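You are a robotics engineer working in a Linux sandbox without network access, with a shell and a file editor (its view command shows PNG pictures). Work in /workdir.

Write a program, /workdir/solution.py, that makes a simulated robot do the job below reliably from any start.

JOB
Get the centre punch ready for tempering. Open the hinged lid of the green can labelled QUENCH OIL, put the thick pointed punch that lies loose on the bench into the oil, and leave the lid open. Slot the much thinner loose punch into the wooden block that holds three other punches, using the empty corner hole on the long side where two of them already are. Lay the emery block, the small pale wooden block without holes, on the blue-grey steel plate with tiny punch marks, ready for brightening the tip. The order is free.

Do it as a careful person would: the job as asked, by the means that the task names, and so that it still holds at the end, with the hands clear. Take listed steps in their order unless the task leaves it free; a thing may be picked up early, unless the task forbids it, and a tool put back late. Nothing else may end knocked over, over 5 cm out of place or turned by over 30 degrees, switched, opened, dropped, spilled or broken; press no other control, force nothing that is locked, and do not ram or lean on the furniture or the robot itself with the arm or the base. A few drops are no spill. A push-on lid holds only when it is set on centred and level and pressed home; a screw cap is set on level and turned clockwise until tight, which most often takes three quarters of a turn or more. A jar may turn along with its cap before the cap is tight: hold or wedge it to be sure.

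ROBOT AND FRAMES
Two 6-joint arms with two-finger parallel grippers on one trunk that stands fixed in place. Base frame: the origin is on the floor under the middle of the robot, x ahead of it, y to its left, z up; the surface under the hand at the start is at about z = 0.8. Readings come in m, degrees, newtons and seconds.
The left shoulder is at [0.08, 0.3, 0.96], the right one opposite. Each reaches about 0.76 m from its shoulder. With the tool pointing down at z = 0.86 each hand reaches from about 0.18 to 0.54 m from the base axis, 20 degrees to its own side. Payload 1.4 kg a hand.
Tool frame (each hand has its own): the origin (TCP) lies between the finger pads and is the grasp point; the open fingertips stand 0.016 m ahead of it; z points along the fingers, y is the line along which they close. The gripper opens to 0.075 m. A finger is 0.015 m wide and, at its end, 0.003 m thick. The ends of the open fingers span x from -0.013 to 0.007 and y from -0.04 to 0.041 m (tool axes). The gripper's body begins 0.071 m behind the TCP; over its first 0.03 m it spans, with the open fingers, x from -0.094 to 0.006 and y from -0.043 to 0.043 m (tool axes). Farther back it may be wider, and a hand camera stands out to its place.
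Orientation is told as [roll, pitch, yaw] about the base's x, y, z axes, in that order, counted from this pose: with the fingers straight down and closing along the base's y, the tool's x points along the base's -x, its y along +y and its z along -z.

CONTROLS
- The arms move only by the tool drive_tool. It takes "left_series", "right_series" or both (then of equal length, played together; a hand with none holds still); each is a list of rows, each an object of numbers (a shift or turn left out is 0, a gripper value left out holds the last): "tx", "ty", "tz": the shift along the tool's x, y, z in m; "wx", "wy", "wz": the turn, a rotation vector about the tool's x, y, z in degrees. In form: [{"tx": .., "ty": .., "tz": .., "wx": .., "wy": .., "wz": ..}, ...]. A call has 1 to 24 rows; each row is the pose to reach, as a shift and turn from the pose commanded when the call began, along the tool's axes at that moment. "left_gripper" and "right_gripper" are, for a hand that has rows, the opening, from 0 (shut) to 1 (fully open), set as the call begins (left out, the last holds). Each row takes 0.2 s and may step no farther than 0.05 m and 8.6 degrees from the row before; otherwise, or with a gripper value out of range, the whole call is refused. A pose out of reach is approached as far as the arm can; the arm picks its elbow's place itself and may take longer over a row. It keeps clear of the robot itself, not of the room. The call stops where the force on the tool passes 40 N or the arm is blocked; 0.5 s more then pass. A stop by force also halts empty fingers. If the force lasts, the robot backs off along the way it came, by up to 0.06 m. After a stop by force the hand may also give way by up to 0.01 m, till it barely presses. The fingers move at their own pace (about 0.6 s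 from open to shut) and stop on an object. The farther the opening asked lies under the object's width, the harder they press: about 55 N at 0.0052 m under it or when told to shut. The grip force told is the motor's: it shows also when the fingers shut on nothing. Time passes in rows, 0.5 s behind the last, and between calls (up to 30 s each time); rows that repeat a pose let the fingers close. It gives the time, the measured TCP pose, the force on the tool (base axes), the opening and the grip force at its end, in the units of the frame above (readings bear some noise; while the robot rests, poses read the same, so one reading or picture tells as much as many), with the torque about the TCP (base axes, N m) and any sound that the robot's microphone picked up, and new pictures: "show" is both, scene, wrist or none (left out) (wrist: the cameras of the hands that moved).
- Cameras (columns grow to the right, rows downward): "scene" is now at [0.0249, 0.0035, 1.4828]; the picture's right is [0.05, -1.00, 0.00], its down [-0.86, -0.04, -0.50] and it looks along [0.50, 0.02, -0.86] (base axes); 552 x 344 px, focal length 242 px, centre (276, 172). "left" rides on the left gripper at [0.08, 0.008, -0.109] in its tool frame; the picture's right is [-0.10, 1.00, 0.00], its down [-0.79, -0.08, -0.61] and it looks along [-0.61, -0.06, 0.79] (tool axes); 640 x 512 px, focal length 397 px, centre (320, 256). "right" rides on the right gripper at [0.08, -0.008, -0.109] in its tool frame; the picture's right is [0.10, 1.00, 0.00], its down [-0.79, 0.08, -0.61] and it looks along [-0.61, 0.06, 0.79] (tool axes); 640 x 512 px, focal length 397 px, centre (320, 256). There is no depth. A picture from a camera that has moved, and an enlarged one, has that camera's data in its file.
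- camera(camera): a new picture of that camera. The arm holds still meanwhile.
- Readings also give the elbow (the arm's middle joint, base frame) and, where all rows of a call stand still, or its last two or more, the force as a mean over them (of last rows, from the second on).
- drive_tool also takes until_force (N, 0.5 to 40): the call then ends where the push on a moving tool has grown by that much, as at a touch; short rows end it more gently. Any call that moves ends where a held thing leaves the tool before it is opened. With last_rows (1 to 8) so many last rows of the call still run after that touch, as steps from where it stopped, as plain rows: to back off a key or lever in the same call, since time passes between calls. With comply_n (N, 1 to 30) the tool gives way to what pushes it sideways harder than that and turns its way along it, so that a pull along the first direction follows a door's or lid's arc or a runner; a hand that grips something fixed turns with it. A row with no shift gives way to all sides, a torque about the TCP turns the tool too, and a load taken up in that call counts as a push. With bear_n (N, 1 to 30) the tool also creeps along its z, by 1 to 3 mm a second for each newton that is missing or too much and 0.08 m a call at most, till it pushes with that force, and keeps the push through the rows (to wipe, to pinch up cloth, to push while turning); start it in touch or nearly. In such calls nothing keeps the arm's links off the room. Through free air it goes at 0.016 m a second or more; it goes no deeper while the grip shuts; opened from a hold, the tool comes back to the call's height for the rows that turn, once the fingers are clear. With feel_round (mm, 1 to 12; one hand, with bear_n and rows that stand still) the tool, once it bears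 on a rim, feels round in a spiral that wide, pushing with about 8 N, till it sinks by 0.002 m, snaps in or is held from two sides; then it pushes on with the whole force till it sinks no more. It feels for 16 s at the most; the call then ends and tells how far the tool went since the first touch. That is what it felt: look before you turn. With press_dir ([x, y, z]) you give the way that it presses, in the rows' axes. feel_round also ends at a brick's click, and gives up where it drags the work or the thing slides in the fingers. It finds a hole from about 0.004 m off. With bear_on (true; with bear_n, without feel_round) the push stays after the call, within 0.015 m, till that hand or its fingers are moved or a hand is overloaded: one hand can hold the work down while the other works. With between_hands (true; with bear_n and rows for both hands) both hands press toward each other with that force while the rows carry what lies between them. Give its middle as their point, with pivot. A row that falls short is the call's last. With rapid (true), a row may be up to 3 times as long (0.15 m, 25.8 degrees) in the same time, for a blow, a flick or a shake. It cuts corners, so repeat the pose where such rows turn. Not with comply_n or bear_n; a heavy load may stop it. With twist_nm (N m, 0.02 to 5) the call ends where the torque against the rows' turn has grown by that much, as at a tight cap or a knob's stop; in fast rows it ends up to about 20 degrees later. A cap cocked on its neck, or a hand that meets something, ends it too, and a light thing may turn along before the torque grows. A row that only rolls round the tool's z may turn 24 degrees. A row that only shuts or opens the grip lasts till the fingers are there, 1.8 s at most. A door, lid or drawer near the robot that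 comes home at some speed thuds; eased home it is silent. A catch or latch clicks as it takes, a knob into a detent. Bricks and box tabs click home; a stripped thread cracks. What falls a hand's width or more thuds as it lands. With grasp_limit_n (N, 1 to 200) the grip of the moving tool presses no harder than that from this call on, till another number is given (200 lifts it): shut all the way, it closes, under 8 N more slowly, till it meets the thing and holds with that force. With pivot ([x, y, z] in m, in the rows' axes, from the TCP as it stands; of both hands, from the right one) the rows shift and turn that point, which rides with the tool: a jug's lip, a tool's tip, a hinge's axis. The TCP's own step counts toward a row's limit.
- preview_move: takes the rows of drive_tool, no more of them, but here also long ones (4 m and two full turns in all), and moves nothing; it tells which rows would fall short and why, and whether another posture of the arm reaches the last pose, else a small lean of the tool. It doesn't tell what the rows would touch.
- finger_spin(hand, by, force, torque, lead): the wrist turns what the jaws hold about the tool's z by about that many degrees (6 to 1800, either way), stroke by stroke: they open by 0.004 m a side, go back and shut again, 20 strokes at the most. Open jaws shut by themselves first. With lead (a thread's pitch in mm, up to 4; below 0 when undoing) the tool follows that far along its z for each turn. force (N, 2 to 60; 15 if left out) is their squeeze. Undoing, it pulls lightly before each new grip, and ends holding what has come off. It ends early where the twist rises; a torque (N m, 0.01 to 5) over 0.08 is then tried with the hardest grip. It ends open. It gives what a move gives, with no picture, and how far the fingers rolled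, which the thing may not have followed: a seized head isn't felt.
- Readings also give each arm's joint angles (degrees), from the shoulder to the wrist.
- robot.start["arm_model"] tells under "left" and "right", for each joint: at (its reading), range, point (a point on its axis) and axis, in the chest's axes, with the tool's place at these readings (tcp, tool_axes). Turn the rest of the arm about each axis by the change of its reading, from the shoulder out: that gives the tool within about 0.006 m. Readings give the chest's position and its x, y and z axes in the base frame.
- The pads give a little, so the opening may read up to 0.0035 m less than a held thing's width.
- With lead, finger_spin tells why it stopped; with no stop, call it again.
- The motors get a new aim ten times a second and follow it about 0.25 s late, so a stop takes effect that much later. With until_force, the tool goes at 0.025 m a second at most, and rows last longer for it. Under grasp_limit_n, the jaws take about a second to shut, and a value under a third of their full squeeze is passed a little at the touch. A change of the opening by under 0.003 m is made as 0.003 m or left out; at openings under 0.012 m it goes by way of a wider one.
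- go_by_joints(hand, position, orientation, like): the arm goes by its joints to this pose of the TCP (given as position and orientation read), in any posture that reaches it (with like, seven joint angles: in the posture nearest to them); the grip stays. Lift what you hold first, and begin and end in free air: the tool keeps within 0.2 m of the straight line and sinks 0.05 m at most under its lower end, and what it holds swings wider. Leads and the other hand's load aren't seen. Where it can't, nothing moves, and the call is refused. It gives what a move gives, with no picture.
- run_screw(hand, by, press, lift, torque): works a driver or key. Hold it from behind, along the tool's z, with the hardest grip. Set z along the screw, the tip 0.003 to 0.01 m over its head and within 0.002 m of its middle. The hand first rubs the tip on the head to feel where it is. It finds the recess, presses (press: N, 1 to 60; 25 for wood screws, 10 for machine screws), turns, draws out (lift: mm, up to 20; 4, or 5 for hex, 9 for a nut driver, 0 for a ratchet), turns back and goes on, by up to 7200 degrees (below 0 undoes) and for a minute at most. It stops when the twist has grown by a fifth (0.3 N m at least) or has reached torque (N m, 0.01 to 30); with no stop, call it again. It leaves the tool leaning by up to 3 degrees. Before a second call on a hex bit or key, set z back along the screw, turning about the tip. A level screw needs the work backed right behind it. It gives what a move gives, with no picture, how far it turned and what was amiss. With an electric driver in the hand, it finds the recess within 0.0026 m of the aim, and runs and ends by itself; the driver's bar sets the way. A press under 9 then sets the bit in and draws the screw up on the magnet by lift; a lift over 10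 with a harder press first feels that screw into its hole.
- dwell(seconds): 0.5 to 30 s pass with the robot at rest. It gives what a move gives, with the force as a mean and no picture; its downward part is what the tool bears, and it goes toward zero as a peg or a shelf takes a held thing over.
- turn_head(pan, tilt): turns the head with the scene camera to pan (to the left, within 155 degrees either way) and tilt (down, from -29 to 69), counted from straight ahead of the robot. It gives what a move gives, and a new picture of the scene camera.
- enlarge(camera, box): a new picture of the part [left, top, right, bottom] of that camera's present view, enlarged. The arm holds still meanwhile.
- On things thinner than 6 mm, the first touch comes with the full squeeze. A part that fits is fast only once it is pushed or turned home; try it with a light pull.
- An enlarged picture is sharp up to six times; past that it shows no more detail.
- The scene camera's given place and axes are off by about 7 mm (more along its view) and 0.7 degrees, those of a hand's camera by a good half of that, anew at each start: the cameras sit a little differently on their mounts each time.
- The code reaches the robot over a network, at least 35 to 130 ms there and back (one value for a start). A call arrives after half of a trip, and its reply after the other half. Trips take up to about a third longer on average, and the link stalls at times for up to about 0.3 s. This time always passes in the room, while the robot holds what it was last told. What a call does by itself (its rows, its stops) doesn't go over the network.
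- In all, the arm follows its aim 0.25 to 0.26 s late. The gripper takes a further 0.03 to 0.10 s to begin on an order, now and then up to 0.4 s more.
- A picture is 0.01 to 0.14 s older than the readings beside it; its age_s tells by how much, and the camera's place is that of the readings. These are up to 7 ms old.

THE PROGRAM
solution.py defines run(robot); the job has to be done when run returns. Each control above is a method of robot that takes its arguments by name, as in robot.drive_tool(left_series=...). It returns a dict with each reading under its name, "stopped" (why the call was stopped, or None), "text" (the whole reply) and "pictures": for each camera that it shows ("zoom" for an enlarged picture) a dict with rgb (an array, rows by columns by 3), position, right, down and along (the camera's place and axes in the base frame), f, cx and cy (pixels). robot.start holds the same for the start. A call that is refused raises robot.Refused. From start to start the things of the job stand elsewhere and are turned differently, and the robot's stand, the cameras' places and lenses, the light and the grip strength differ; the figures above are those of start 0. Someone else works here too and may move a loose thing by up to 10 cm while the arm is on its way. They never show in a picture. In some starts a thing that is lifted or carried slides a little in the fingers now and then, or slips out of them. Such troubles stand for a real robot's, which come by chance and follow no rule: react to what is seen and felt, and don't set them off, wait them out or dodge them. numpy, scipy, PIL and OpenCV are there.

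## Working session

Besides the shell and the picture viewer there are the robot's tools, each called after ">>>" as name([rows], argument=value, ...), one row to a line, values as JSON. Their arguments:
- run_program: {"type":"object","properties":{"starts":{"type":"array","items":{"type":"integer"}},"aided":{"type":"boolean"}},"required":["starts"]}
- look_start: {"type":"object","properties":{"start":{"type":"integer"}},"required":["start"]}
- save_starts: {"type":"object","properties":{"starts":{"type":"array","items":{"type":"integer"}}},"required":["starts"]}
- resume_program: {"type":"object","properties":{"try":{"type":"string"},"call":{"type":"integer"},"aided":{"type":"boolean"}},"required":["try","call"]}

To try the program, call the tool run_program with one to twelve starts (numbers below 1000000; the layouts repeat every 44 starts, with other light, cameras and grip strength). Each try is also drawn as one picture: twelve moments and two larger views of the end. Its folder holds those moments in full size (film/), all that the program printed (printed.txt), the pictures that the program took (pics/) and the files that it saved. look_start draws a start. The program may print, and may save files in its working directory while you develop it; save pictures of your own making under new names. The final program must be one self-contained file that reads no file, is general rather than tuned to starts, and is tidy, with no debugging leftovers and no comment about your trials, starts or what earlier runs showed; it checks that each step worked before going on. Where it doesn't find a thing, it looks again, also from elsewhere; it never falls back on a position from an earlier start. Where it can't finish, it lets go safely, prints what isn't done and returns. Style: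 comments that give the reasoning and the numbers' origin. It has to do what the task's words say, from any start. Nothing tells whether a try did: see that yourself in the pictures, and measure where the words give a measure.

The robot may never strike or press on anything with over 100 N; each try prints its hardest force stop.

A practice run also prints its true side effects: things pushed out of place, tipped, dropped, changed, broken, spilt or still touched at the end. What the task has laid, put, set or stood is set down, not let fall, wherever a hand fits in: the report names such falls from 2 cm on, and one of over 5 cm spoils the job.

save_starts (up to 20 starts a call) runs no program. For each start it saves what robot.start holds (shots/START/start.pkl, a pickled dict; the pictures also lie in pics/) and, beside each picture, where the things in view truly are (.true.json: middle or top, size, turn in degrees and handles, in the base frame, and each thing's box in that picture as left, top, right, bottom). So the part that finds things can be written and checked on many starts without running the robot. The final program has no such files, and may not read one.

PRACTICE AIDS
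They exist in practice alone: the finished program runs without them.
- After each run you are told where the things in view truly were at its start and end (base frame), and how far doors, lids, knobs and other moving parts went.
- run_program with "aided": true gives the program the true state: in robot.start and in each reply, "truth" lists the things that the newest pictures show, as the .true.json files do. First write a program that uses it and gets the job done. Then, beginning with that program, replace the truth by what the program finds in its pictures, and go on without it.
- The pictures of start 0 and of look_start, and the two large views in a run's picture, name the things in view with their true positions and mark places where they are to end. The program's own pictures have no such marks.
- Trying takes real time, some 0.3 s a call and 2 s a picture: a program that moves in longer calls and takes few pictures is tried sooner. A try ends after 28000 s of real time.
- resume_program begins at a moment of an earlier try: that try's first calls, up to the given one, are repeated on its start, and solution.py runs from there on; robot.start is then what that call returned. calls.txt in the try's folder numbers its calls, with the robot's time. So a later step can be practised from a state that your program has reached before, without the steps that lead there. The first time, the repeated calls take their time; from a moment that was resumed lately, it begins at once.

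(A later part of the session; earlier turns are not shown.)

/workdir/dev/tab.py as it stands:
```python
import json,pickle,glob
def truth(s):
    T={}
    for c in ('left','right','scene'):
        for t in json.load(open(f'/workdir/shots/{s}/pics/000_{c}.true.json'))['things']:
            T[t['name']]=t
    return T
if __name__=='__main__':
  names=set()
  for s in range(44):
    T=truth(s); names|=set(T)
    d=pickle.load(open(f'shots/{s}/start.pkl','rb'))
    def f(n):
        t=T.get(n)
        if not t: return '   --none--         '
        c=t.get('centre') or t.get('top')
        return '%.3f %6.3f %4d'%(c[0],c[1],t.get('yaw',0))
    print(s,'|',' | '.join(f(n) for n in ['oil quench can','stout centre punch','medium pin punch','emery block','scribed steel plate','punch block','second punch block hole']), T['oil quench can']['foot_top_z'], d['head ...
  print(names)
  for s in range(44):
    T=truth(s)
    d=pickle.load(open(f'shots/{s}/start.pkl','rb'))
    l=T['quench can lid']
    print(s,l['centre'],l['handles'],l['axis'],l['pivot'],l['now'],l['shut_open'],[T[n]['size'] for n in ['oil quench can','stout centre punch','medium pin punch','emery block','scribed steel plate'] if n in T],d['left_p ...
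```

```bash
cd /workdir/dev; cat parts/p8_shop.py parts/p9_job.py
```

```text
# ------------------------------------------------------- looking and moving

# Swung out to the side, the arm leaves the head camera a free view of the bench.
PARK = np.array([-65, -10, 100, 50, 90, 0]) * DEG
HEAD_PAN, HEAD_TILT = 5, 52


class Workplace:
    """The robot at the bench: its arms, its chart and what it knows of the things."""

    def __init__(self, robot):
        self.robot = robot
        self.arms = {hand: Arm(robot, hand) for hand in HANDS}
        self.things = {}
        self.head_error = np.zeros(6)

    def travel(self, arm, goal, margin=0.025, hold=None):
        """By a free way to joint angles, once the other arm is out of the way."""
        for other in self.arms.values():
            if other is not arm:
                self.park(other)
        self.go(arm, goal, margin, hold)

    def go(self, arm, goal, margin=0.025, hold=None):
        shapes = obstacles(self.things, without=[hold.kind] if hold else [])
        path = route(arm.chain, arm.q, goal, arm.gap, shapes, hold and hold.points, margin)
        arm.trim = np.zeros(6)
        stop = arm.follow(path[1:], 0.14 if hold else 0.2)
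        if stop:
            raise Trouble(f"the {arm.hand} arm was stopped on its way: {stop}")
        if not hold:
            arm.learn_drag()

    def park(self, arm):
        if abs(arm.q - PARK).max() > 12 * DEG:
            self.go(arm, PARK)
            arm.grip(FULL_GAP)
            arm.resync()

    def rise(self, arm):
        """From the start, straight up with open fingers, then up at the shoulder and aside."""
        pos, rot = arm.pose
        q, slack = arm.solve(pos + np.linspace(0.01, 0.05, 5)[:, None] * UP, rot)
        q = q[np.logical_and.accumulate(slack > 2 * DEG)]
        if len(q):
            arm.follow(q, 0.15)
        top = arm.q - np.array([0, 25, 0, 0, 0, 0]) * DEG
        arm.follow(top[None], 0.15, opening=0.0)
        arm.follow(np.array([np.r_[top[0], PARK[1:]], PARK]), opening=FULL_GAP)
        arm.resync()

    def head_tiles(self, points):
        """Enlargements of the head camera that cover these points, as one view."""
        size = np.array(self.head.rgb.shape[1::-1])
        pixels = np.clip(self.head.project(points), 0, size - 1)
        # A focal length of 1150 px gives about 1.3 px to the millimetre on the bench.
        tile = np.round(size * self.head.f / 1150).astype(int)
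        low, high = pixels.min(0), pixels.max(0)
        counts = np.ceil((high - low + 1) / (tile - 2)).astype(int)
        steps = [np.linspace(a, b - t, n) if n > 1 else [(a + b - t) / 2] for a, b, t, n in zip(low, high, tile, counts)]
        tiles = []
        for corner in itertools.product(*steps):
            corner = np.clip(np.round(corner), 0, size - tile).astype(int)
            if ((pixels >= corner) & (pixels <= corner + tile)).all(1).any():
                reply = self.robot.enlarge(camera="scene", box=np.r_[corner, corner + tile].tolist())
                tiles.append(reply["pictures"]["zoom"])
        return stitch(tiles, self.head)

    def overview(self):
        """With both arms parked, the head's toned view of the bench and of the can up to its open lid."""
        for arm in self.arms.values():
            self.park(arm)
        bench, can = self.things["bench"], self.things["can"]
        x, y = grid(*(np.linspace(low, high, 20) for low, high in work_area(bench, "plate") + [[-0.02, -0.02], [0.06, -0.06]]))
        points = np.r_[np.c_[x, y, np.full(len(x), BENCH_Z)], np.concatenate(placed(replace(can, detail=LID_STOP)))]
        view = self.head_tiles(points).nudged(self.head_error)
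        LOG.append(("overview",pack(view),truth_now(self.robot),{k:dict(vars(t)) for k,t in self.things.items()}))  #DEV
        return toned(view, bench)

    def match(self, view, close):
        """Where on the chart a hand's view lies; if it may be `close`, that is tried first."""
        chart = Plan(self.chart.nudged(self.head_error), BENCH_Z, 0.001)
        return ((close and bench_matches(view, chart, ((12, 16), (4, 12))))
                or bench_matches(view, chart, ((40, 24), (8, 16), (4, 12))))

    def sight(self, arm, hold=None):
        """A toned look with the hand's camera; the bench in it trims the arm's calibration."""
        view = hide_fingers(arm.look(), *arm.pose, arm.gap)
        if hold:
            pos, rot = arm.pose
            view = covered(view, [pos + hold.points @ rot.T], 0.004)
        match = self.match(view, True)
        before=arm.pose[0]  #DEV
        if match:
            arm.align(view, *match[:2])
        NOTE('sight',arm.hand,match and len(match[0]),(arm.pose[0]-before)*1e3)  #DEV
        LOG.append(('look',arm.hand,pack(arm.placed(view)),truth_now(self.robot),{k:dict(vars(t)) for k,t in self.things.items()}))  #DEV
        return toned(arm.placed(view), self.things["bench"])

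    def hand_views(self, spots):
        """Looks from the hands' cameras at one spot after the other."""
        used = []
        for spot in spots:
            try:
                arm, q = lookout(self.arms.values(), spot, self.things, used)
                self.travel(arm, q)
            except Trouble:
                continue
            view = self.sight(arm)
            used.append(view.position)
            yield view

    def without(self, view, *names):
        """The view with the named things masked out."""
        return covered(view, [piece for name in names if name in self.things for piece in placed(self.things[name])])

    def chart_bench(self):
        """Chart the bench with the head camera, and find its edge, the can and the rack."""
        x, y, z = grid(np.arange(0.25, 0.86, 0.03), np.arange(-0.45, 0.65, 0.03), [BENCH_Z, KNOB_Z])
        wanted = (z == BENCH_Z) | ((x > 0.4) & (x < 0.8) & (y > -0.15) & (y < 0.55))
        for pan in (HEAD_PAN, HEAD_PAN + 15, HEAD_PAN - 15):
            self.head = View.of(self.robot.turn_head(pan=pan, tilt=HEAD_TILT)["pictures"]["scene"])
            self.chart = self.head_tiles(np.c_[x, y, z][wanted])
            LOG.append(('chart',pack(self.chart),dict(TRUTH)))  #DEV
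            bench = Thing("bench", front_edge(self.chart), WORKSPACE[1].mean(), 0.0, np.ptp(WORKSPACE[1]) / 2)
            view = toned(self.chart, bench)
            can = find(view, "can", work_area(bench, "can"))
            rack = can and find(covered(view, placed(can)), "rack", work_area(bench, "rack"))
            if rack:
                # The bench is free from 0.75 m to the rack's right to 0.29 m to its left.
                self.things = {"bench": replace(bench, y=rack.y - 0.23, detail=0.52), "can": can, "rack": rack}
                return
        raise Trouble("the can and the rack are not to be seen")

    def calibrate_arms(self):
        """Both arms look at the bench from unlike poses. The first looks keep well
        clear of it, as a hand may be 4 cm from where it is read."""
        bench, sightings = self.things["bench"], []
        for arm in self.arms.values():
            centre, first = bench.at(0.25, 0.14 * SIDE[arm.hand], BENCH_Z), len(sightings)
            for seed in range(6):
                have = len(sightings) - first
                if have >= 9:
                    break
                count, room = (3, 0.08) if have < 2 else (10 - have, 0.045)
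                poses = viewpoints(arm, obstacles(self.things), room, centre, np.array([0.17, 0.27]), seed)
                for q in tour(arm.q, poses, count):
                    try:
                        self.travel(arm, q, 0.8 * room)
                    except Trouble:
                        continue
                    view = hide_fingers(arm.look(), *arm.pose, arm.gap)
                    match = self.match(view, have >= 2)
                    if match:
                        pixels, points = (part[np.linspace(0, len(part) - 1, 30).astype(int)] for part in match[:2])
                        sightings.append(Sighting(arm.hand, arm.motor, (pixels - view.centre) / view.f,
                                                  self.chart.nudged(self.head_error).project(points)))
                if len(sightings) > first:
                    self.head_error = calibrate(self.chart, self.arms, sightings)
            NOTE('calib',arm.hand,seed,len(sightings)-first,self.head_error*[1e3,1e3,1e3,57,57,57])  #DEV
            if len(sightings) - first < 4:
                raise Trouble(f"the {arm.hand} hand's camera could not be placed on the bench")

    def prepare(self):
        for arm in self.arms.values():
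            self.rise(arm)
        self.chart_bench()
        self.calibrate_arms()
        self.things["bench"].x = front_edge(self.chart.nudged(self.head_error))


# ------------------------------------------------------------------- the job

STEPS = {"emery": "the emery block laid on the steel plate",
         "thin": "the thin punch slotted into the wooden block",
         "lid": "the lid of the oil can opened",
         "thick": "the centre punch put into the oil"}


class Job(Workplace):
    def __init__(self, robot):
        super().__init__(robot)
        self.done = set()
        self.released = set()       # things that the hand has let go of at their goals
        self.doubted = set()        # things that a hand's camera failed to confirm

    # What the bench shows

    def search_spots(self, kind):
        """Where to look for a thing that the head can't see: at its last place, behind
        the can and the rack, then all over the bench."""
        spots = [self.things[kind].centre] if kind in self.things else []
        for name, behind in (("can", 0.13), ("can", 0.2), ("rack", 0.12)):
            foot = self.things[name].at(0, 0, BENCH_Z)
            spots.append(foot + behind * unit((foot - self.head.position) * [1, 1, 0]))
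        bench = self.things["bench"]
        return spots + [bench.at(x, y, BENCH_Z) for x in (0.3, 0.1) for y in (-0.3, -0.1, 0.1, 0.3)]

    def spot(self, view, kind, others, **options):
        """Update a thing from a view in which the others are masked; whether it was seen."""
        view, known = self.without(view, *others), self.things.get(kind)
        seen = ((known and confirm(view, replace(known, kind=kind), **options))
                or find(view, kind, work_area(self.things["bench"], kind), **options))
        if seen:
            self.things[kind] = seen
        return bool(seen)

    def locate(self, view, kind, others, **options):
        """Find a thing in the head's view, or else with the hands' cameras."""
        for look in itertools.chain([view], self.hand_views(self.search_spots(kind))):
            if self.spot(look, kind, others, **options):
                return look
        self.things.pop(kind, None)
        return None

    def ask(self, view, question, spot):
        """A question's answer from the head's view, or else from the hands' cameras."""
        for look in itertools.chain([view], self.hand_views([spot] * 2)):
            answer = question(look)
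            if answer is not None:
                return answer
        return None

    def survey(self):
        """Find everything afresh, and from that which steps are done."""
        view, things = self.overview(), self.things
        self.done = set()
        can = things["can"] = confirm(view, things["can"], 0.012) or things["can"]
        can.detail = self.ask(view, lambda look: lid_angle(look, can), can.centre) or 0.0
        if can.detail > 85 * DEG:
            self.done.add("lid")
        self.spot(view, "rack", ["can"])
        rack = things["rack"]

        look = self.locate(view, "emery", ["can", "rack"])
        if look and "emery" in self.released and self.spot(look, "plate", ["can", "rack", "emery"], least_share=0.2):
            on_plate = confirm(self.without(look, "can", "rack"), things["emery"], 0.015, lift=SIZE["plate"][2])
            # It rests flat with its middle at least 0.012 m inside the plate's edges.
            if on_plate and (abs((on_plate.centre - things["plate"].centre) @ things["plate"].axes)[:2]
                             < np.array(SIZE["plate"][:2]) / 2 - 0.012).all():
                things["emery"] = replace(on_plate, kind="laid")
                self.done.add("emery")
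        else:
            self.locate(view, "plate", ["can", "rack", "emery"])

        fixed = ["can", "rack", "plate"]
        if "thin" in self.released and self.ask(view, lambda look: hole_filled(self.without(look, "can"), rack), rack.centre):
            things["thin"] = Thing("slotted", *goal_hole(rack)[:2], 0.0)
            self.done.add("thin")
        # In the oil the centre punch can't be seen; it is there if it went in and is not on the bench.
        if "thick" not in self.released:
            self.locate(view, "thick", fixed)
        elif not self.spot(view, "thick", fixed + ["thin"]):
            self.done.add("thick")
        if "thin" not in self.done:
            self.locate(view, "thin", fixed + ["thick"])
        NOTE('survey',sorted(self.done),dev_err(self))  #DEV

    # Taking and setting down

    def slide(self, arm, pos, rot, speed=0.06):
        """Straight to a pose; by how much the tool ends short of it."""
        stop = arm.follow(arm.line(pos, rot), speed)
        if stop:
            raise Trouble(f"the {arm.hand} hand was stopped: {stop}")
        return pos - arm.pose[0]

    def place_exactly(self, arm, pos, rot, speed=0.06):
        self.slide(arm, pos, rot, speed)
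        arm.settle(arm.solve(pos, rot)[0])

    def way_to_take(self, arm, hold):
        cost, gap, pos, rot = (part[0] for part in takes(
            arm, hold[None], self.things[hold.kind], obstacles(self.things, without=[hold.kind])))
        if not np.isfinite(cost):
            raise Trouble(f"the {hold.kind} lies otherwise than planned")
        return gap, pos, rot

    def take(self, arm, hold):
        kind = hold.kind
        gap, pos, rot = self.way_to_take(arm, hold)
        # Hover where the camera sees the whole thing: higher up, and to the camera's side.
        up, aside = grid([0.0, 0.02, 0.04], [0.0, 0.015, 0.03])
        hovers = pos + LIFT + np.outer(up, UP) + np.outer(aside, unit(rot[:, 0] * [1, 1, 0]))
        q, cost = strain(arm, hovers, np.tile(rot, (len(up), 1, 1)), gap, obstacles(self.things), 0.003)
        arm.grip(gap)
        self.travel(arm, q[(cost - 5 * (up + aside)).argmin()])
        others = [name for name in ("can", "rack", "thick", "thin") if name != kind]
        seen = confirm(self.without(self.sight(arm), *others), self.things[kind], least_share=0.45)
        if seen:
            self.things[kind] = seen
            gap, pos, rot = self.way_to_take(arm, hold)
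        elif kind not in self.doubted:
            self.doubted.add(kind)
            raise Trouble(f"the {kind} is not where it was")
        self.doubted.discard(kind)
        arm.follow(arm.line(pos + LIFT, rot), 0.08, opening=gap)
        self.place_exactly(arm, pos + 0.025 * UP, rot)
        short = self.slide(arm, pos, rot, 0.04)
        NOTE('take',kind,arm.hand,short*1e3,gap)  #DEV
        if norm(short) > 0.008:
            self.slide(arm, pos + LIFT, rot)
            raise Trouble(f"the fingers did not get down to the {kind}")
        arm.grip(0.0)
        if not holding(arm, kind):
            arm.grip(gap)
            self.slide(arm, pos + LIFT, rot)
            raise Trouble(f"the fingers missed the {kind}")
        self.slide(arm, pos + LIFT, rot)

    def check_hold(self, arm, hold):
        if not holding(arm, hold.kind):
            raise Trouble(f"the {hold.kind} slipped from the fingers")
        view = arm.look()
        seen, support = measured_hold(toned(view, self.things["bench"]), hold, *arm.pose)
        NOTE('hold',support,(seen.centre-hold.centre)*1e3,Rotation.from_matrix(seen.axes@hold.axes.T).as_rotvec()[1]/DEG,arm.gap,dev_hold(self,arm,hold))  #DEV
        LOG.append(('hold',arm.hand,pack(view),truth_now(self.robot),arm.pose,hold.kind,hold.centre,hold.axes))  #DEV
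        return hold

    def set_down(self, arm, hold, berth):
        self.travel(arm, arm.solve(berth.pos + berth.entry, berth.rot)[0], hold=hold)
        arm.settle(arm.solve(berth.pos + berth.entry, berth.rot)[0])
        hold = self.check_hold(arm, hold)
        if berth.final and hold.kind == "thin":
            # The end goes 0.012 m into the hole first; if it meets the rim, the hand stays behind.
            first = berth.pos + berth.entry - 0.032 * unit(berth.entry)
            short = self.slide(arm, first, berth.rot, 0.03)
            NOTE('enter',short*1e3,arm.force)  #DEV
            if short[2] < -0.007:
                self.slide(arm, berth.pos + berth.entry, berth.rot)
                raise Trouble("the thin punch met the hole's rim")
        short = self.slide(arm, berth.pos, berth.rot, 0.04)
        NOTE('put',hold.kind,berth.final,short*1e3,arm.force,dev_hold(self,arm,hold))  #DEV
        if not holding(arm, hold.kind):
            raise Trouble(f"the {hold.kind} slipped from the fingers")
        arm.grip(SIZE[hold.kind][1] + RELEASE_PLAY)
        axes = berth.rot @ hold.axes
        self.things[hold.kind] = Thing(hold.kind, *(berth.pos + berth.rot @ hold.centre)[:2], np.arctan2(axes[1, 0], axes[0, 0]))
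        if berth.final:
            self.released.add(hold.kind)
            if hold.kind == "thick":
                del self.things["thick"]
            else:
                self.things[hold.kind].kind = {"emery": "laid", "thin": "slotted"}[hold.kind]
        self.slide(arm, berth.pos + berth.exit, berth.rot)

    def move(self, kind):
        transfer = plan_transfer(self.arms.values(), kind, self.things, self.head.position)
        if not transfer.arm:
            raise Trouble(f"no way to take the {kind} and set it down")
        arm, hold = transfer.arm, transfer.hold
        NOTE('plan',kind,arm.hand,transfer.cost,transfer.berth.final)  #DEV
        self.take(arm, hold)
        hold = self.check_hold(arm, hold)
        self.set_down(arm, hold, transfer.berth)

    # The lid

    def open_lid(self):
        can, others = self.things["can"], obstacles(self.things, without=["can"])
        by_knob = [(*plan_lid(arm, can, others), arm) for arm in self.arms.values()]
        by_knob = [plan for plan in by_knob if plan[1][-1, 0] > 99 * DEG]
        if by_knob:
            _, rows, arm = min(by_knob, key=lambda plan: plan[0])
            return self.swing_lid(arm, rows)
        others = obstacles(self.things, without=["can", "bench"])
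        cost, q, arm = min([(*plan_rim_lift(arm, can, others), arm) for arm in self.arms.values()], key=lambda plan: plan[0])
        if not np.isfinite(cost):
            raise Trouble("no way to open the lid")
        self.lever_lid(arm, q)

    def swing_lid(self, arm, rows):
        """Pinch the knob lightly, so that it can turn between the pads, and follow its arc."""
        pos, rot = knob_grip(self.things["can"], *rows[0])
        arm.grip(KNOB_GAP)
        self.travel(arm, arm.solve(pos - 0.04 * rot[:, 2], rot)[0])
        self.things["can"] = can = confirm(self.sight(arm), self.things["can"], 0.006, least_share=0.25) or self.things["can"]
        steps = np.arange(0, len(rows) - 0.9, 0.5)
        pos, rot = knob_grip(can, *(np.interp(steps, np.arange(len(rows)), column) for column in rows.T))
        self.place_exactly(arm, pos[0] - 0.02 * rot[0, :, 2], rot[0])
        self.place_exactly(arm, pos[0], rot[0], 0.04)
        arm.grip(0.0, force=8)
        NOTE('knob',arm.hand,arm.gap,(arm.pose[0]-pos[0])*1e3)  #DEV
        if abs(arm.gap - 2 * KNOB_RADIUS) < 0.004 and not arm.follow(arm.solve(pos, rot)[0][1:], 0.05):
            can.detail = LID_STOP
        NOTE('swung',arm.gap,(arm.pose[0]-pos[-1])*1e3,arm.force)  #DEV
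        arm.grip(KNOB_GAP)
        pos, rot = arm.pose
        self.slide(arm, pos - 0.04 * rot[:, 2], rot)

    def lever_lid(self, arm, q):
        arm.grip(0.0)
        self.travel(arm, q[0])
        arm.settle(q[0])
        for part in (q[1:2], q[2:3], q[3:5], q[5:-1], q[-1:]):
            stop = arm.follow(part, 0.04)
            NOTE('lever',stop,(arm.pose[0]-arm.chain.forward(part[-1])[0])*1e3,arm.force,dev_lid(self))  #DEV
        self.things["can"].detail = LID_STOP

    def work(self):
        for _ in range(14):
            self.survey()
            pending = [step for step in STEPS if step not in self.done]
            if not pending:
                return
            try:
                self.open_lid() if pending[0] == "lid" else self.move(pending[0])
            except Trouble as trouble:
                print("Retrying:", trouble)
                for arm in self.arms.values():
                    if arm.gap < 0.05 and holding(arm, pending[0]): return


def holding(arm, kind):
    """Whether the shut fingers stand at the thing's width; the pads give up to 0.0035 m."""
    return kind in SIZE and -0.005 < arm.gap - SIZE[kind][1] < 0.003
```

```bash
cd /workdir/dev; cat devlib.py m_job.py build.sh common.py; cat t13.py; ls ../runs/016_start0
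```

```text
import pickle
LOG=[]; TRUTH={}
class Spy:
    def __init__(s,r): s.r=r; s.start=r.start; s.Refused=r.Refused; s.n=0; s.note(r.start); CALLS.append(s)
    def note(s,rep):
        for t in rep.get('truth') or []: TRUTH[t['name']]=t
        return rep
    def __getattr__(s,name):
        def f(**k):
            s.n+=1
            return s.note(getattr(s.r,name)(**k))
        return f
def truth_now(robot): return dict(TRUTH)
def pack(v):
    return dict(jpg=cv2.imencode('.png',v.rgb)[1],valid=np.packbits(v.valid),position=v.position,axes=v.axes,f=v.f,centre=v.centre)
def unpack_view(d):
    rgb=cv2.imdecode(d['jpg'],1)
    return View(rgb,np.unpackbits(d['valid'])[:rgb.shape[0]*rgb.shape[1]].reshape(rgb.shape[:2])>0,d['position'],d['axes'],d['f'],d['centre'])
def things_from(T):
    W={}
    for k,n in (('thin','medium pin punch'),('thick','stout centre punch'),('emery','emery block'),('plate','scribed steel plate')):
        if n in T: W[k]=Thing(k,*T[n]['centre'][:2],T[n]['yaw']*DEG)
    if 'oil quench can' in T: W['can']=Thing('can',*T['oil quench can']['centre'][:2],(T['oil quench can']['yaw']-90)*DEG,T['quench can lid']['now']*DEG if 'quench can lid' in T else 0.0)
    if 'punch block' in T: W['rack']=Thing('rack',*T['punch block']['centre'][:2],(T['punch block']['yaw']+90)*DEG,-1.0)
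    if 'rack' in W:
        W['bench']=Thing('bench',W['rack'].x-0.2,W['rack'].y-0.23,0.0,0.52)
    return W
def dev_things(robot): return things_from(TRUTH)
def save_state(job,path):
    pickle.dump(dict(arms={h:dict({k:getattr(a,k) for k in ('offset','sag','mount','aim','drag','lead')},ch=vars(a.chain)) for h,a in job.arms.items()},chart=pack(job.chart),head=pack(job.head),head_error=job.head_error,
       things={k:vars(t) for k,t in job.things.items()},truth=dict(TRUTH),n=job.robot.n),open(path,'wb'))
def load_state(job,path):
    d=pickle.load(open(path,'rb'))
    for h,a in job.arms.items(): vars(a).update(d['arms'][h]); vars(a.chain).update(a.ch)
    job.chart=unpack_view(d['chart']); job.head=unpack_view(d['head']); job.head_error=d['head_error']
    job.things={k:Thing(**t) for k,t in d['things'].items()}; TRUTH.update(d['truth'])
np.set_printoptions(suppress=True,linewidth=200,precision=3)
QUIET=set()
def NOTE(tag,*a):
    def f(x):
        if isinstance(x,np.ndarray): return '['+' '.join('%.3g'%v if abs(v)<1 and tag=='find' else '%.1f'%v for v in x)+']'
        if isinstance(x,(float,np.floating)): return '%.3g'%x
        return str(x)
    NOTES.append('%d %s '%(CALLS[0].n if CALLS else 0,tag)+' '.join(f(x) for x in a))
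NOTES=[]; CALLS=[]
NAME={'thin':'medium pin punch','thick':'stout centre punch','emery':'emery block'}
def dev_off(job):
    T=things_from(TRUTH); return np.mean([job.things[k].centre-T[k].centre for k in ('can','rack')],0)*[1,1,0]
def dev_err(job):
    if not TRUTH: return ''
    T=things_from(TRUTH); o=dev_off(job)
    return 'off %s '%(o[:2]*1e3).round(0)+' '.join('%s %.0f,%.0f,%.0f'%(k,*((t.centre-T[k].centre-o)[:2]*1e3),wrap(t.yaw-T[k].yaw,np.pi if k in('emery','plate') else 2*np.pi)/DEG) for k,t in job.things.items() if k in T and k!='bench')
def dev_hold(job,arm,hold):
    if not TRUTH: return ''
    job.robot.camera(camera='scene'); t=TRUTH[NAME[hold.kind]]; P,R=arm.pose; A=R@hold.axes
    return 'true err %s yaw/tilt %s %s (model elev %.0f)'%(((t['centre']+dev_off(job)-P-R@hold.centre)*1e3).round(0),t.get('yaw'),t.get('tilt'),np.arcsin(A[2,0])/DEG)
def dev_lid(job):
    if not TRUTH: return ''
    job.robot.camera(camera='scene'); return TRUTH['quench can lid']['now'],TRUTH['oil quench can']['centre']
def finish():
    open('notes.txt','w').write('\n'.join(NOTES)+'\n'); pickle.dump(LOG,open('log.pkl','wb'))
def run(robot):
    robot=Spy(robot); job=Job(robot)
    try:
        job.prepare(); save_state(job,'state.pkl'); NOTE('prepared')
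        job.work()
        print('done',sorted(job.done))
    finally:
        finish()
#!/bin/sh
cd /workdir/dev; cat parts/p*.py devlib.py $1 > ../solution.py; python3 -m py_compile ../solution.py && rm -rf ../__pycache__
import sys,glob,json,pickle,time
sys.path.insert(0,'/workdir/dev')
import numpy as np
def source():
    return ''.join(open(f).read() for f in sorted(glob.glob('/workdir/dev/parts/p*.py'))+['/workdir/dev/devlib.py'])
import os
_n='sol_all_%d'%os.getpid()
open(f'/tmp/{_n}.py','w').write(source())
sys.path.insert(0,'/tmp'); sys.dont_write_bytecode=True
exec(f'from {_n} import *'); SOL=sys.modules[_n]; os.remove(f'/tmp/{_n}.py')
from tab import truth
from mont import mont
def layout(s): return things_from(truth(s%44))
class FakeRobot:
    def __init__(s,n=0): s.start=pickle.load(open(f'/workdir/shots/{n}/start.pkl','rb'))
def runlog(run): return pickle.load(open(f'/workdir/runs/{run}/log.pkl','rb'))
def chart_of(run):
    e=[e for e in runlog(run) if e[0]=='chart'][0]; return unpack_view(e[1]),things_from(e[2])
RUNS=['015_start%d'%s for s in (17,32,39,10,2,31,14,26)]+['012_start0','014_start24']
def pic(path):
    d=json.load(open(path[:-4]+'.json')); d['rgb']=cv2.imread(path)[:,:,::-1].copy(); return d
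def restitch(run):
    fs=sorted(glob.glob(f'/workdir/runs/{run}/pics/*_zoom.png')); n0=int(os.path.basename(fs[0])[:3])
    fs=[f for k,f in enumerate(fs) if int(os.path.basename(f)[:3])==n0+k]
    return stitch([pic(f) for f in fs],View.of(pic(f'/workdir/runs/{run}/pics/{n0-1:03d}_scene.png')))
def draw(im,view,thing,col=(255,255,0),lift=0):
    P,N,D=outline(view,pieces(thing.kind,thing.detail),thing.centre+lift*UP,thing.axes)
    for p in np.round(view.project(P)).astype(int):
        if 0<=p[0]<im.shape[1] and 0<=p[1]<im.shape[0]: im[p[1],p[0]]=col
from common import *
from multiprocessing import Pool
arms=[Arm(FakeRobot(0),h) for h in HANDS]; EYE=np.array([0.03,0,1.49])
def shove(W,k,rng):
    while True:
        t=W[k]; d=rng.uniform(0.04,0.1)*heading(rng.uniform(0,7)); n=replace(t,x=t.x+d[0],y=t.y+d[1]); P=np.concatenate(placed(n)); P=np.concatenate([P,(P+n.centre)/2,[n.centre]])
        if n.x>W['bench'].x+0.03 and min(s(P).min() for s in obstacles(W,[k]))>0.015: W[k]=n; return
def one(s):
    W=layout(s); o=[]; t=time.time(); rng=np.random.default_rng(s); bad=False
    for k in ('emery','thin','thick'):
        if k=='thick': W['can'].detail=LID_STOP
        if s>=44: shove(W,k,rng)
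        for leg in range(3):
            T=plan_transfer(arms,k,W,EYE)
            if not T.arm: o.append(k+' NONE (%.2f %.2f %.0f)'%(W[k].x,W[k].y,W[k].yaw/DEG)); bad=True; break
            hold=T.hold; p,r=T.berth.pos,T.berth.rot
            c,gap,_,pk=[x[0] for x in takes(T.arm,hold[None],W[k],obstacles(W,[k]))]
            sk=Rotation.from_matrix(pk@hold.tool(W[k].centre,W[k].axes)[1].T).magnitude()/DEG
            pitch=np.arctan2(-pk[2,0],-pk[2,2])/DEG; A=r@hold.axes; ctr=p+r@hold.centre
            ex={'emery':'sk%3.0f'%(wrap(np.arctan2(A[1,0],A[0,0])-W['plate'].yaw,np.pi)/DEG),'thin':'up' if A[2,0]>0 else 'DOWN','thick':'low %.3f'%(ctr[2]-0.058*abs(A[2,0]))}[k]
            o.append('%s %.1f p%.0f %s%s'%(T.arm.hand[0],T.cost,pitch,ex if T.berth.final else 'RELAY',' skew%.0f'%sk if sk>1 else '')); bad|=T.cost>8 or (sk>1 and s<44)
            if T.berth.final: break
            W[k]=Thing(k,ctr[0],ctr[1],np.arctan2(A[1,0],A[0,0]))
        o[-1]+=' |'
        if k!='thick': W.pop(k)
    return bad and '%d %s %.0fs'%(s,' '.join(o),time.time()-t)
with Pool(2) as p:
    for l in p.imap(one,list(map(int,sys.argv[1:]))):
        if l: print(l,flush=True)
calls.txt
film
film.png
log.pkl
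notes.txt
pics
printed.txt
solution.py
state.pkl
```

View /workdir/runs/016_start0/film.png

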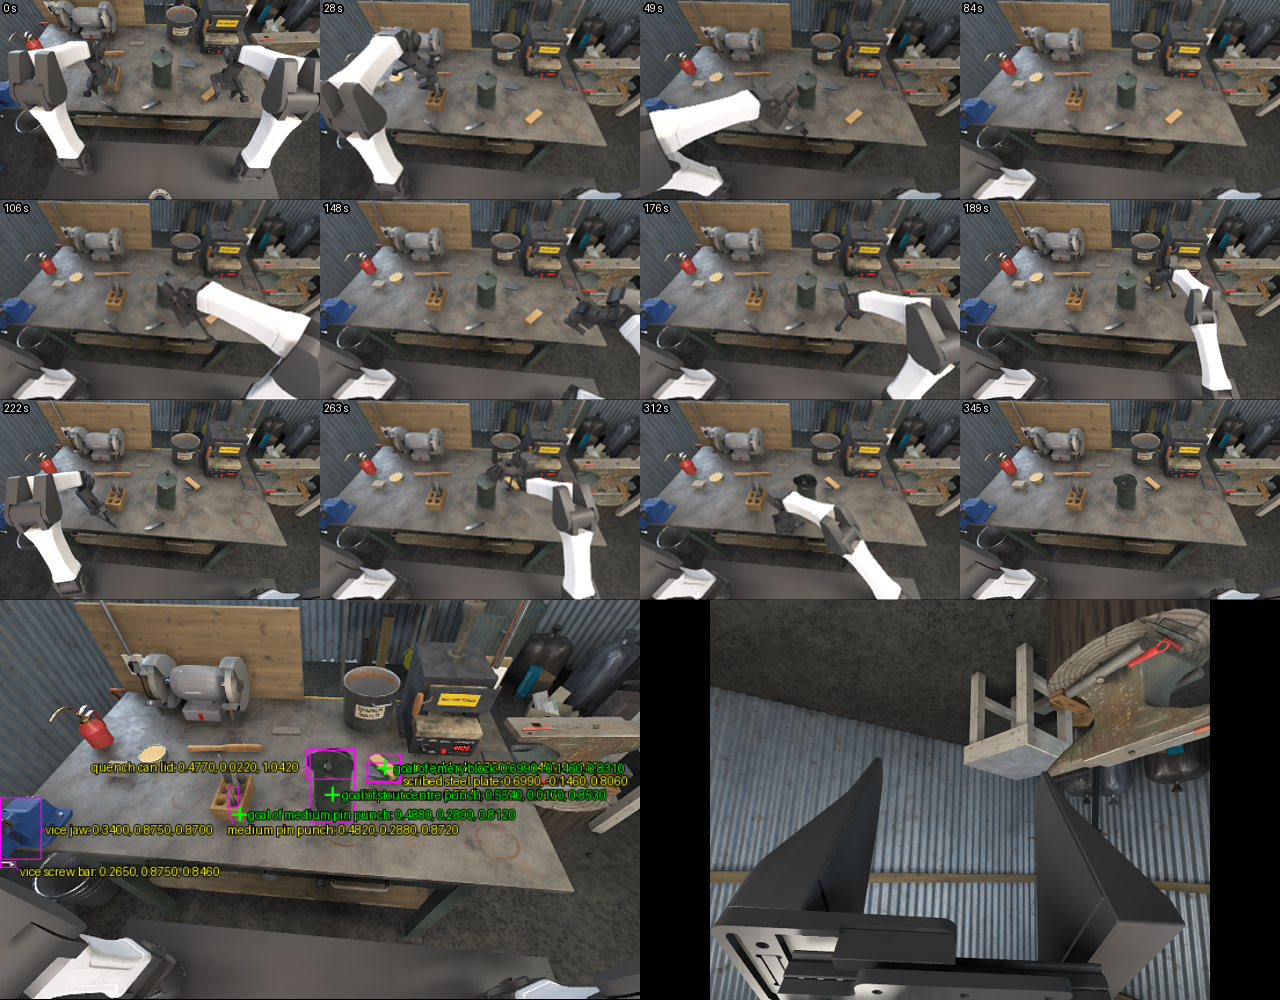

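>>> run_program(starts=[2,16,17,39], aided=true)

```text
start 2: the program ran to its end; ended at 252 s after 227 calls; force stops 0; side effects: none; picture: runs/017_start2/film.png
truly, at the start (base frame, m): quench can lid middle [0.744, 0.078, 0.986], turned to -0.0 degrees (shut 0.0, open 105.0); stout centre punch middle [0.432, -0.076, 0.811], turned 56.0 degrees; oil quench can middle [0.745, 0.08, 0.89], turned -41.0 degrees; medium pin punch middle [0.511, 0.076, 0.807], turned -73.0 degrees; second punch block hole top [0.538, 0.239, 0.812], turned -90.0 degrees; emery block middle [0.45, -0.209, 0.811], turned -158.0 degrees; scribed steel plate middle [0.666, -0.15, 0.806], turned 10.0 degrees; medium flat-nosed punch middle [0.58, 0.239, 0.877], turned -7.0 degrees; punch block middle [0.58, 0.26, 0.83], turned -90.0 degrees; long flat-nosed punch middle [0.622, 0.281, 0.887], turned -17.0 degrees; short flat-nosed punch middle [0.622, 0.239, 0.872], turned -18.0 degrees; punch drawer middle [0.57, 0.439, 0.692], slid to 0.0 (shut 0.0, open 0.33); abrasives drawer middle [0.57, -0.13, 0.692], slid to 0.0 (shut 0.0, open 0.33); wire brush middle [0.817, 0.359, 0.814], turned -86.0 degrees; forge gas knob middle [0.837, -0.338, 0.835], turned to 0.0 degrees (shut 0.0, open 160.0)
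truly, at the end (base frame, m): quench can lid middle [0.744, 0.078, 0.986], turned to -0.0 degrees (shut 0.0, open 105.0); stout centre punch middle [0.432, -0.076, 0.811], turned 56.0 degrees; oil quench can middle [0.745, 0.08, 0.89], turned -41.0 degrees; medium pin punch middle [0.511, 0.076, 0.807], turned -73.0 degrees; second punch block hole top [0.538, 0.239, 0.812], turned -90.0 degrees; emery block middle [0.721, -0.134, 0.822], turned -165.0 degrees; scribed steel plate middle [0.666, -0.15, 0.806], turned 10.0 degrees; vice screw bar middle [0.315, 0.825, 0.846], turned to 0.0 degrees (shut 0.0, open 200.0); vice jaw middle [0.39, 0.825, 0.87], slid to 0.0 (shut 0.0, open 0.08)
truly, parts that move: quench can lid turns from 0 (shut) to 105 (open) degrees: -0 at the start, -0 to -0 on the way, -0 at the end; punch drawer slides from 0 (shut) to 330 (open) mm: 0 at the start, 0 to 0 on the way, 0 at the end; abrasives drawer slides from 0 (shut) to 330 (open) mm: 0 at the start, 0 to 0 on the way, 0 at the end; forge gas knob turns from 0 (shut) to 160 (open) degrees: 0 at the start, 0 to 0 on the way, 0 at the end; vice screw bar turns from 0 (shut) to 200 (open) degrees: 0 at the start, 0 to 0 on the way, 0 at the end; vice jaw slides from 0 (shut) to 80 (open) mm: 0 at the start, 0 to 0 on the way, 0 at the end; spark button slides from 0 (shut) to 6 (open) mm: -0 at the start, -0 to -0 on the way, -0 at the end; forge door turns from 0 (shut) to 110 (open) degrees: 0 at the start, 0 to 0 on the way, 0 at the end
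Retrying: no way to take the emery and set it down
Retrying: no way to take the emery and set it down
Retrying: no way to take the emery and set it down
Retrying: no way to take the emery and set it down
Retrying: no way to take the emery and set it down
Retrying: no way to take the emery and set it down
Retrying: no way to take the emery and set it down
Retrying: no way to take the emery and set it down
Retrying: no way to take the emery and set it down
Retrying: no way to take the emery and set it down
Retrying: no way to take the emery and set it down
Retrying: no way to take the emery and set it down
Retrying: no way to take the emery and set it down
done []

start 16: the program ran to its end; ended at 345 s after 215 calls; force stops 0; side effects: none; picture: runs/017_start16/film.png
truly, at the start (base frame, m): quench can lid middle [0.558, 0.087, 0.986], turned to -0.0 degrees (shut 0.0, open 105.0); stout centre punch middle [0.445, -0.027, 0.811], turned 95.0 degrees; oil quench can middle [0.56, 0.087, 0.89], turned -88.0 degrees; medium pin punch middle [0.37, 0.159, 0.807], turned 41.0 degrees; second punch block hole top [0.488, 0.239, 0.812], turned -90.0 degrees; emery block middle [0.449, -0.306, 0.811], turned 46.0 degrees; scribed steel plate middle [0.587, -0.176, 0.806], turned 161.0 degrees; medium flat-nosed punch middle [0.53, 0.239, 0.877], turned -7.0 degrees; punch block middle [0.53, 0.26, 0.83], turned -90.0 degrees; long flat-nosed punch middle [0.572, 0.281, 0.887], turned -17.0 degrees; short flat-nosed punch middle [0.572, 0.239, 0.872], turned -18.0 degrees; punch drawer middle [0.52, 0.439, 0.692], slid to 0.0 (shut 0.0, open 0.33); abrasives drawer middle [0.52, -0.13, 0.692], slid to 0.0 (shut 0.0, open 0.33); wire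 brush middle [0.767, 0.359, 0.814], turned -86.0 degrees; forge gas knob middle [0.787, -0.338, 0.835], turned to 0.0 degrees (shut 0.0, open 160.0); beeswax tin middle [0.7, 0.6, 0.811], turned -90.0 degrees
truly, at the end (base frame, m): quench can lid middle [0.63, 0.09, 1.044], turned to 97.9 degrees (shut 0.0, open 105.0); oil quench can middle [0.56, 0.087, 0.89], turned -88.0 degrees; medium pin punch middle [0.483, 0.238, 0.872], turned 76.0 degrees; second punch block hole top [0.488, 0.239, 0.812], turned -90.0 degrees; emery block middle [0.585, -0.174, 0.823], turned -19.0 degrees; scribed steel plate middle [0.587, -0.176, 0.806], turned 161.0 degrees; vice screw bar middle [0.265, 0.825, 0.846], turned to 0.0 degrees (shut 0.0, open 200.0); vice jaw middle [0.34, 0.825, 0.87], slid to 0.0 (shut 0.0, open 0.08)
truly, parts that move: quench can lid turns from 0 (shut) to 105 (open) degrees: -0 at the start, -0 to 97.9 on the way, 97.9 at the end; punch drawer slides from 0 (shut) to 330 (open) mm: 0 at the start, 0 to 0 on the way, 0 at the end; abrasives drawer slides from 0 (shut) to 330 (open) mm: 0 at the start, 0 to 0 on the way, 0 at the end; forge gas knob turns from 0 (shut) to 160 (open) degrees: 0 at the start, 0 to 0 on the way, 0 at the end; vice screw bar turns from 0 (shut) to 200 (open) degrees: 0 at the start, 0 to 0 on the way, 0 at the end; vice jaw slides from 0 (shut) to 80 (open) mm: 0 at the start, 0 to 0 on the way, 0 at the end; bench grinder switch turns from -7 (shut) to 7 (open) degrees: -7 at the start, -7 to -7 on the way, -7 at the end; forge door turns from 0 (shut) to 110 (open) degrees: 0 at the start, 0 to 0 on the way, 0 at the end
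done ['emery', 'lid', 'thick', 'thin']

start 17: the program crashed; ended at 294 s after 171 calls; force stops 0; side effects: none; picture: runs/017_start17/film.png
truly, at the start (base frame, m): quench can lid middle [0.45, 0.208, 0.986], turned to -0.0 degrees (shut 0.0, open 105.0); stout centre punch middle [0.316, 0.065, 0.811], turned 46.0 degrees; oil quench can middle [0.448, 0.209, 0.89], turned 74.0 degrees; medium pin punch middle [0.324, 0.416, 0.807], turned -144.0 degrees; emery block middle [0.424, -0.117, 0.811], turned 30.0 degrees; scribed steel plate middle [0.653, 0.128, 0.806], turned 42.0 degrees; punch block middle [0.48, 0.41, 0.83], turned -90.0 degrees; rusty steel plate middle [0.71, -0.435, 0.805], turned -2.0 degrees; forge gas knob middle [0.737, -0.188, 0.835], turned to 0.0 degrees (shut 0.0, open 160.0); abrasives drawer middle [0.47, 0.02, 0.692], slid to 0.0 (shut 0.0, open 0.33); punch drawer middle [0.47, 0.589, 0.692], slid to 0.0 (shut 0.0, open 0.33); forge door middle [0.808, -0.245, 0.982], turned to 0.0 degrees (shut 0.0, open 110.0)
truly, at the end (base frame, m): quench can lid middle [0.374, 0.23, 1.042], turned to 105.0 degrees (shut 0.0, open 105.0); stout centre punch middle [0.316, 0.065, 0.811], turned 46.0 degrees; oil quench can middle [0.448, 0.209, 0.89], turned 74.0 degrees; medium pin punch middle [0.436, 0.39, 0.872], turned -9.0 degrees; second punch block hole top [0.438, 0.389, 0.812], turned -90.0 degrees; emery block middle [0.655, 0.13, 0.823], turned 22.0 degrees; scribed steel plate middle [0.653, 0.128, 0.806], turned 42.0 degrees; medium flat-nosed punch middle [0.48, 0.389, 0.877], turned -27.0 degrees; short flat-nosed punch middle [0.522, 0.389, 0.872], turned -70.0 degrees; punch block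 middle [0.48, 0.41, 0.83], turned -90.0 degrees; long flat-nosed punch middle [0.522, 0.431, 0.887], turned -54.0 degrees
truly, parts that move: quench can lid turns from 0 (shut) to 105 (open) degrees: -0 at the start, -0 to 105 on the way, 105 at the end; forge gas knob turns from 0 (shut) to 160 (open) degrees: 0 at the start, 0 to 0 on the way, 0 at the end; abrasives drawer slides from 0 (shut) to 330 (open) mm: 0 at the start, 0 to 0 on the way, 0 at the end; punch drawer slides from 0 (shut) to 330 (open) mm: 0 at the start, 0 to 0 on the way, 0 at the end; forge door turns from 0 (shut) to 110 (open) degrees: 0 at the start, 0 to 0 on the way, 0 at the end; vice jaw slides from 0 (shut) to 80 (open) mm: 0 at the start, 0 to 0 on the way, 0 at the end; vice screw bar turns from 0 (shut) to 200 (open) degrees: 0 at the start, 0 to 0 on the way, 0 at the end; spark button slides from 0 (shut) to 6 (open) mm: -0 at the start, -0 to -0 on the way, -0 at the end
Traceback (most recent call last):
  File "solution.py", line 1901, in run
    job.work()
    ~~~~~~~~^^
  File "solution.py", line 1818, in work
    self.survey()
    ~~~~~~~~~~~^^
  File "solution.py", line 1642, in survey
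    view, things = self.overview(), self.things
                   ~~~~~~~~~~~~~^^
  File "solution.py", line 1488, in overview
    self.park(arm)
    ~~~~~~~~~^^^^^
  File "solution.py", line 1452, in park
    self.go(arm, PARK)
    ~~~~~~~^^^^^^^^^^^
  File "solution.py", line 1442, in go
    path = route(arm.chain, arm.q, goal, arm.gap, shapes, hold and hold.points, margin)
  File "solution.py", line 363, in route
    raise Trouble("no free way for the arm")
<run_path>.Trouble: no free way for the arm

start 39: the program ran to its end; ended at 530 s after 311 calls; force stops 0; side effects: none; picture: runs/017_start39/film.png
truly, at the start (base frame, m): quench can lid middle [0.462, 0.029, 0.986], turned to -0.0 degrees (shut 0.0, open 105.0); stout centre punch middle [0.343, -0.076, 0.811], turned -178.0 degrees; oil quench can middle [0.464, 0.029, 0.89], turned -95.0 degrees; medium pin punch middle [0.348, 0.048, 0.807], turned -68.0 degrees; second punch block hole top [0.388, 0.239, 0.812], turned -90.0 degrees; emery block middle [0.497, -0.242, 0.811], turned 150.0 degrees; scribed steel plate middle [0.608, -0.004, 0.806], turned 48.0 degrees; medium flat-nosed punch middle [0.43, 0.239, 0.877], turned -7.0 degrees; punch block middle [0.43, 0.26, 0.83], turned -90.0 degrees; long flat-nosed punch middle [0.472, 0.281, 0.887], turned -17.0 degrees; short flat-nosed punch middle [0.472, 0.239, 0.872], turned -18.0 degrees; abrasives drawer middle [0.42, -0.13, 0.692], slid to 0.0 (shut 0.0, open 0.33); punch drawer middle [0.42, 0.439, 0.692], slid to 0.0 (shut 0.0, open 0.33); forge gas knob middle [0.687, -0.338, 0.835], turned to 0.0 degrees (shut 0.0, open 160.0); spark button middle [0.685, -0.4, 0.833], slid to -0.0 (shut 0.0, open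 0.006); wire brush middle [0.667, 0.359, 0.814], turned -86.0 degrees
truly, at the end (base frame, m): quench can lid middle [0.536, 0.029, 1.044], turned to 98.4 degrees (shut 0.0, open 105.0); oil quench can middle [0.466, 0.031, 0.89], turned -92.0 degrees; medium pin punch middle [0.385, 0.24, 0.872], turned 81.0 degrees; emery block middle [0.608, -0.002, 0.823], turned -132.0 degrees; scribed steel plate middle [0.608, -0.004, 0.806], turned 49.0 degrees; abrasives drawer middle [0.42, -0.13, 0.692], slid to 0.0 (shut 0.0, open 0.33); short flat-nosed punch middle [0.472, 0.239, 0.872], turned -25.0 degrees; medium flat-nosed punch middle [0.43, 0.239, 0.877], turned -42.0 degrees; rubbing stone middle [0.78, 0.157, 0.805], turned -87.0 degrees; long flat-nosed punch middle [0.472, 0.281, 0.887], turned -44.0 degrees; punch block middle [0.43, 0.26, 0.83], turned -90.0 degrees; water quench pot middle [0.885, -0.145, 0.883], turned -70.0 degrees; forge door middle [0.758, -0.395, 0.982], turned to 0.0 degrees (shut 0.0, open 110.0); wire brush middle [0.667, 0.359, 0.814], turned -86.0 degrees; felt wax pad middle [0.53, 0.69, 0.813]
truly, parts that move: quench can lid turns from 0 (shut) to 105 (open) degrees: -0 at the start, -0 to 105 on the way, 98.4 at the end; abrasives drawer slides from 0 (shut) to 330 (open) mm: 0 at the start, 0 to 0 on the way, 0 at the end; punch drawer slides from 0 (shut) to 330 (open) mm: 0 at the start, 0 to 0 on the way, 0 at the end; forge gas knob turns from 0 (shut) to 160 (open) degrees: 0 at the start, 0 to 0 on the way, 0 at the end; spark button slides from 0 (shut) to 6 (open) mm: -0 at the start, -0 to -0 on the way, -0 at the end; forge door turns from 0 (shut) to 110 (open) degrees: 0 at the start, 0 to 0 on the way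, 0 at the end; bench grinder switch turns from -7 (shut) to 7 (open) degrees: -7 at the start, -7 to -7 on the way, -7 at the end; vice jaw slides from 0 (shut) to 80 (open) mm: 0 at the start, 0 to 0 on the way, 0 at the end
done ['emery', 'lid', 'thick', 'thin']
```

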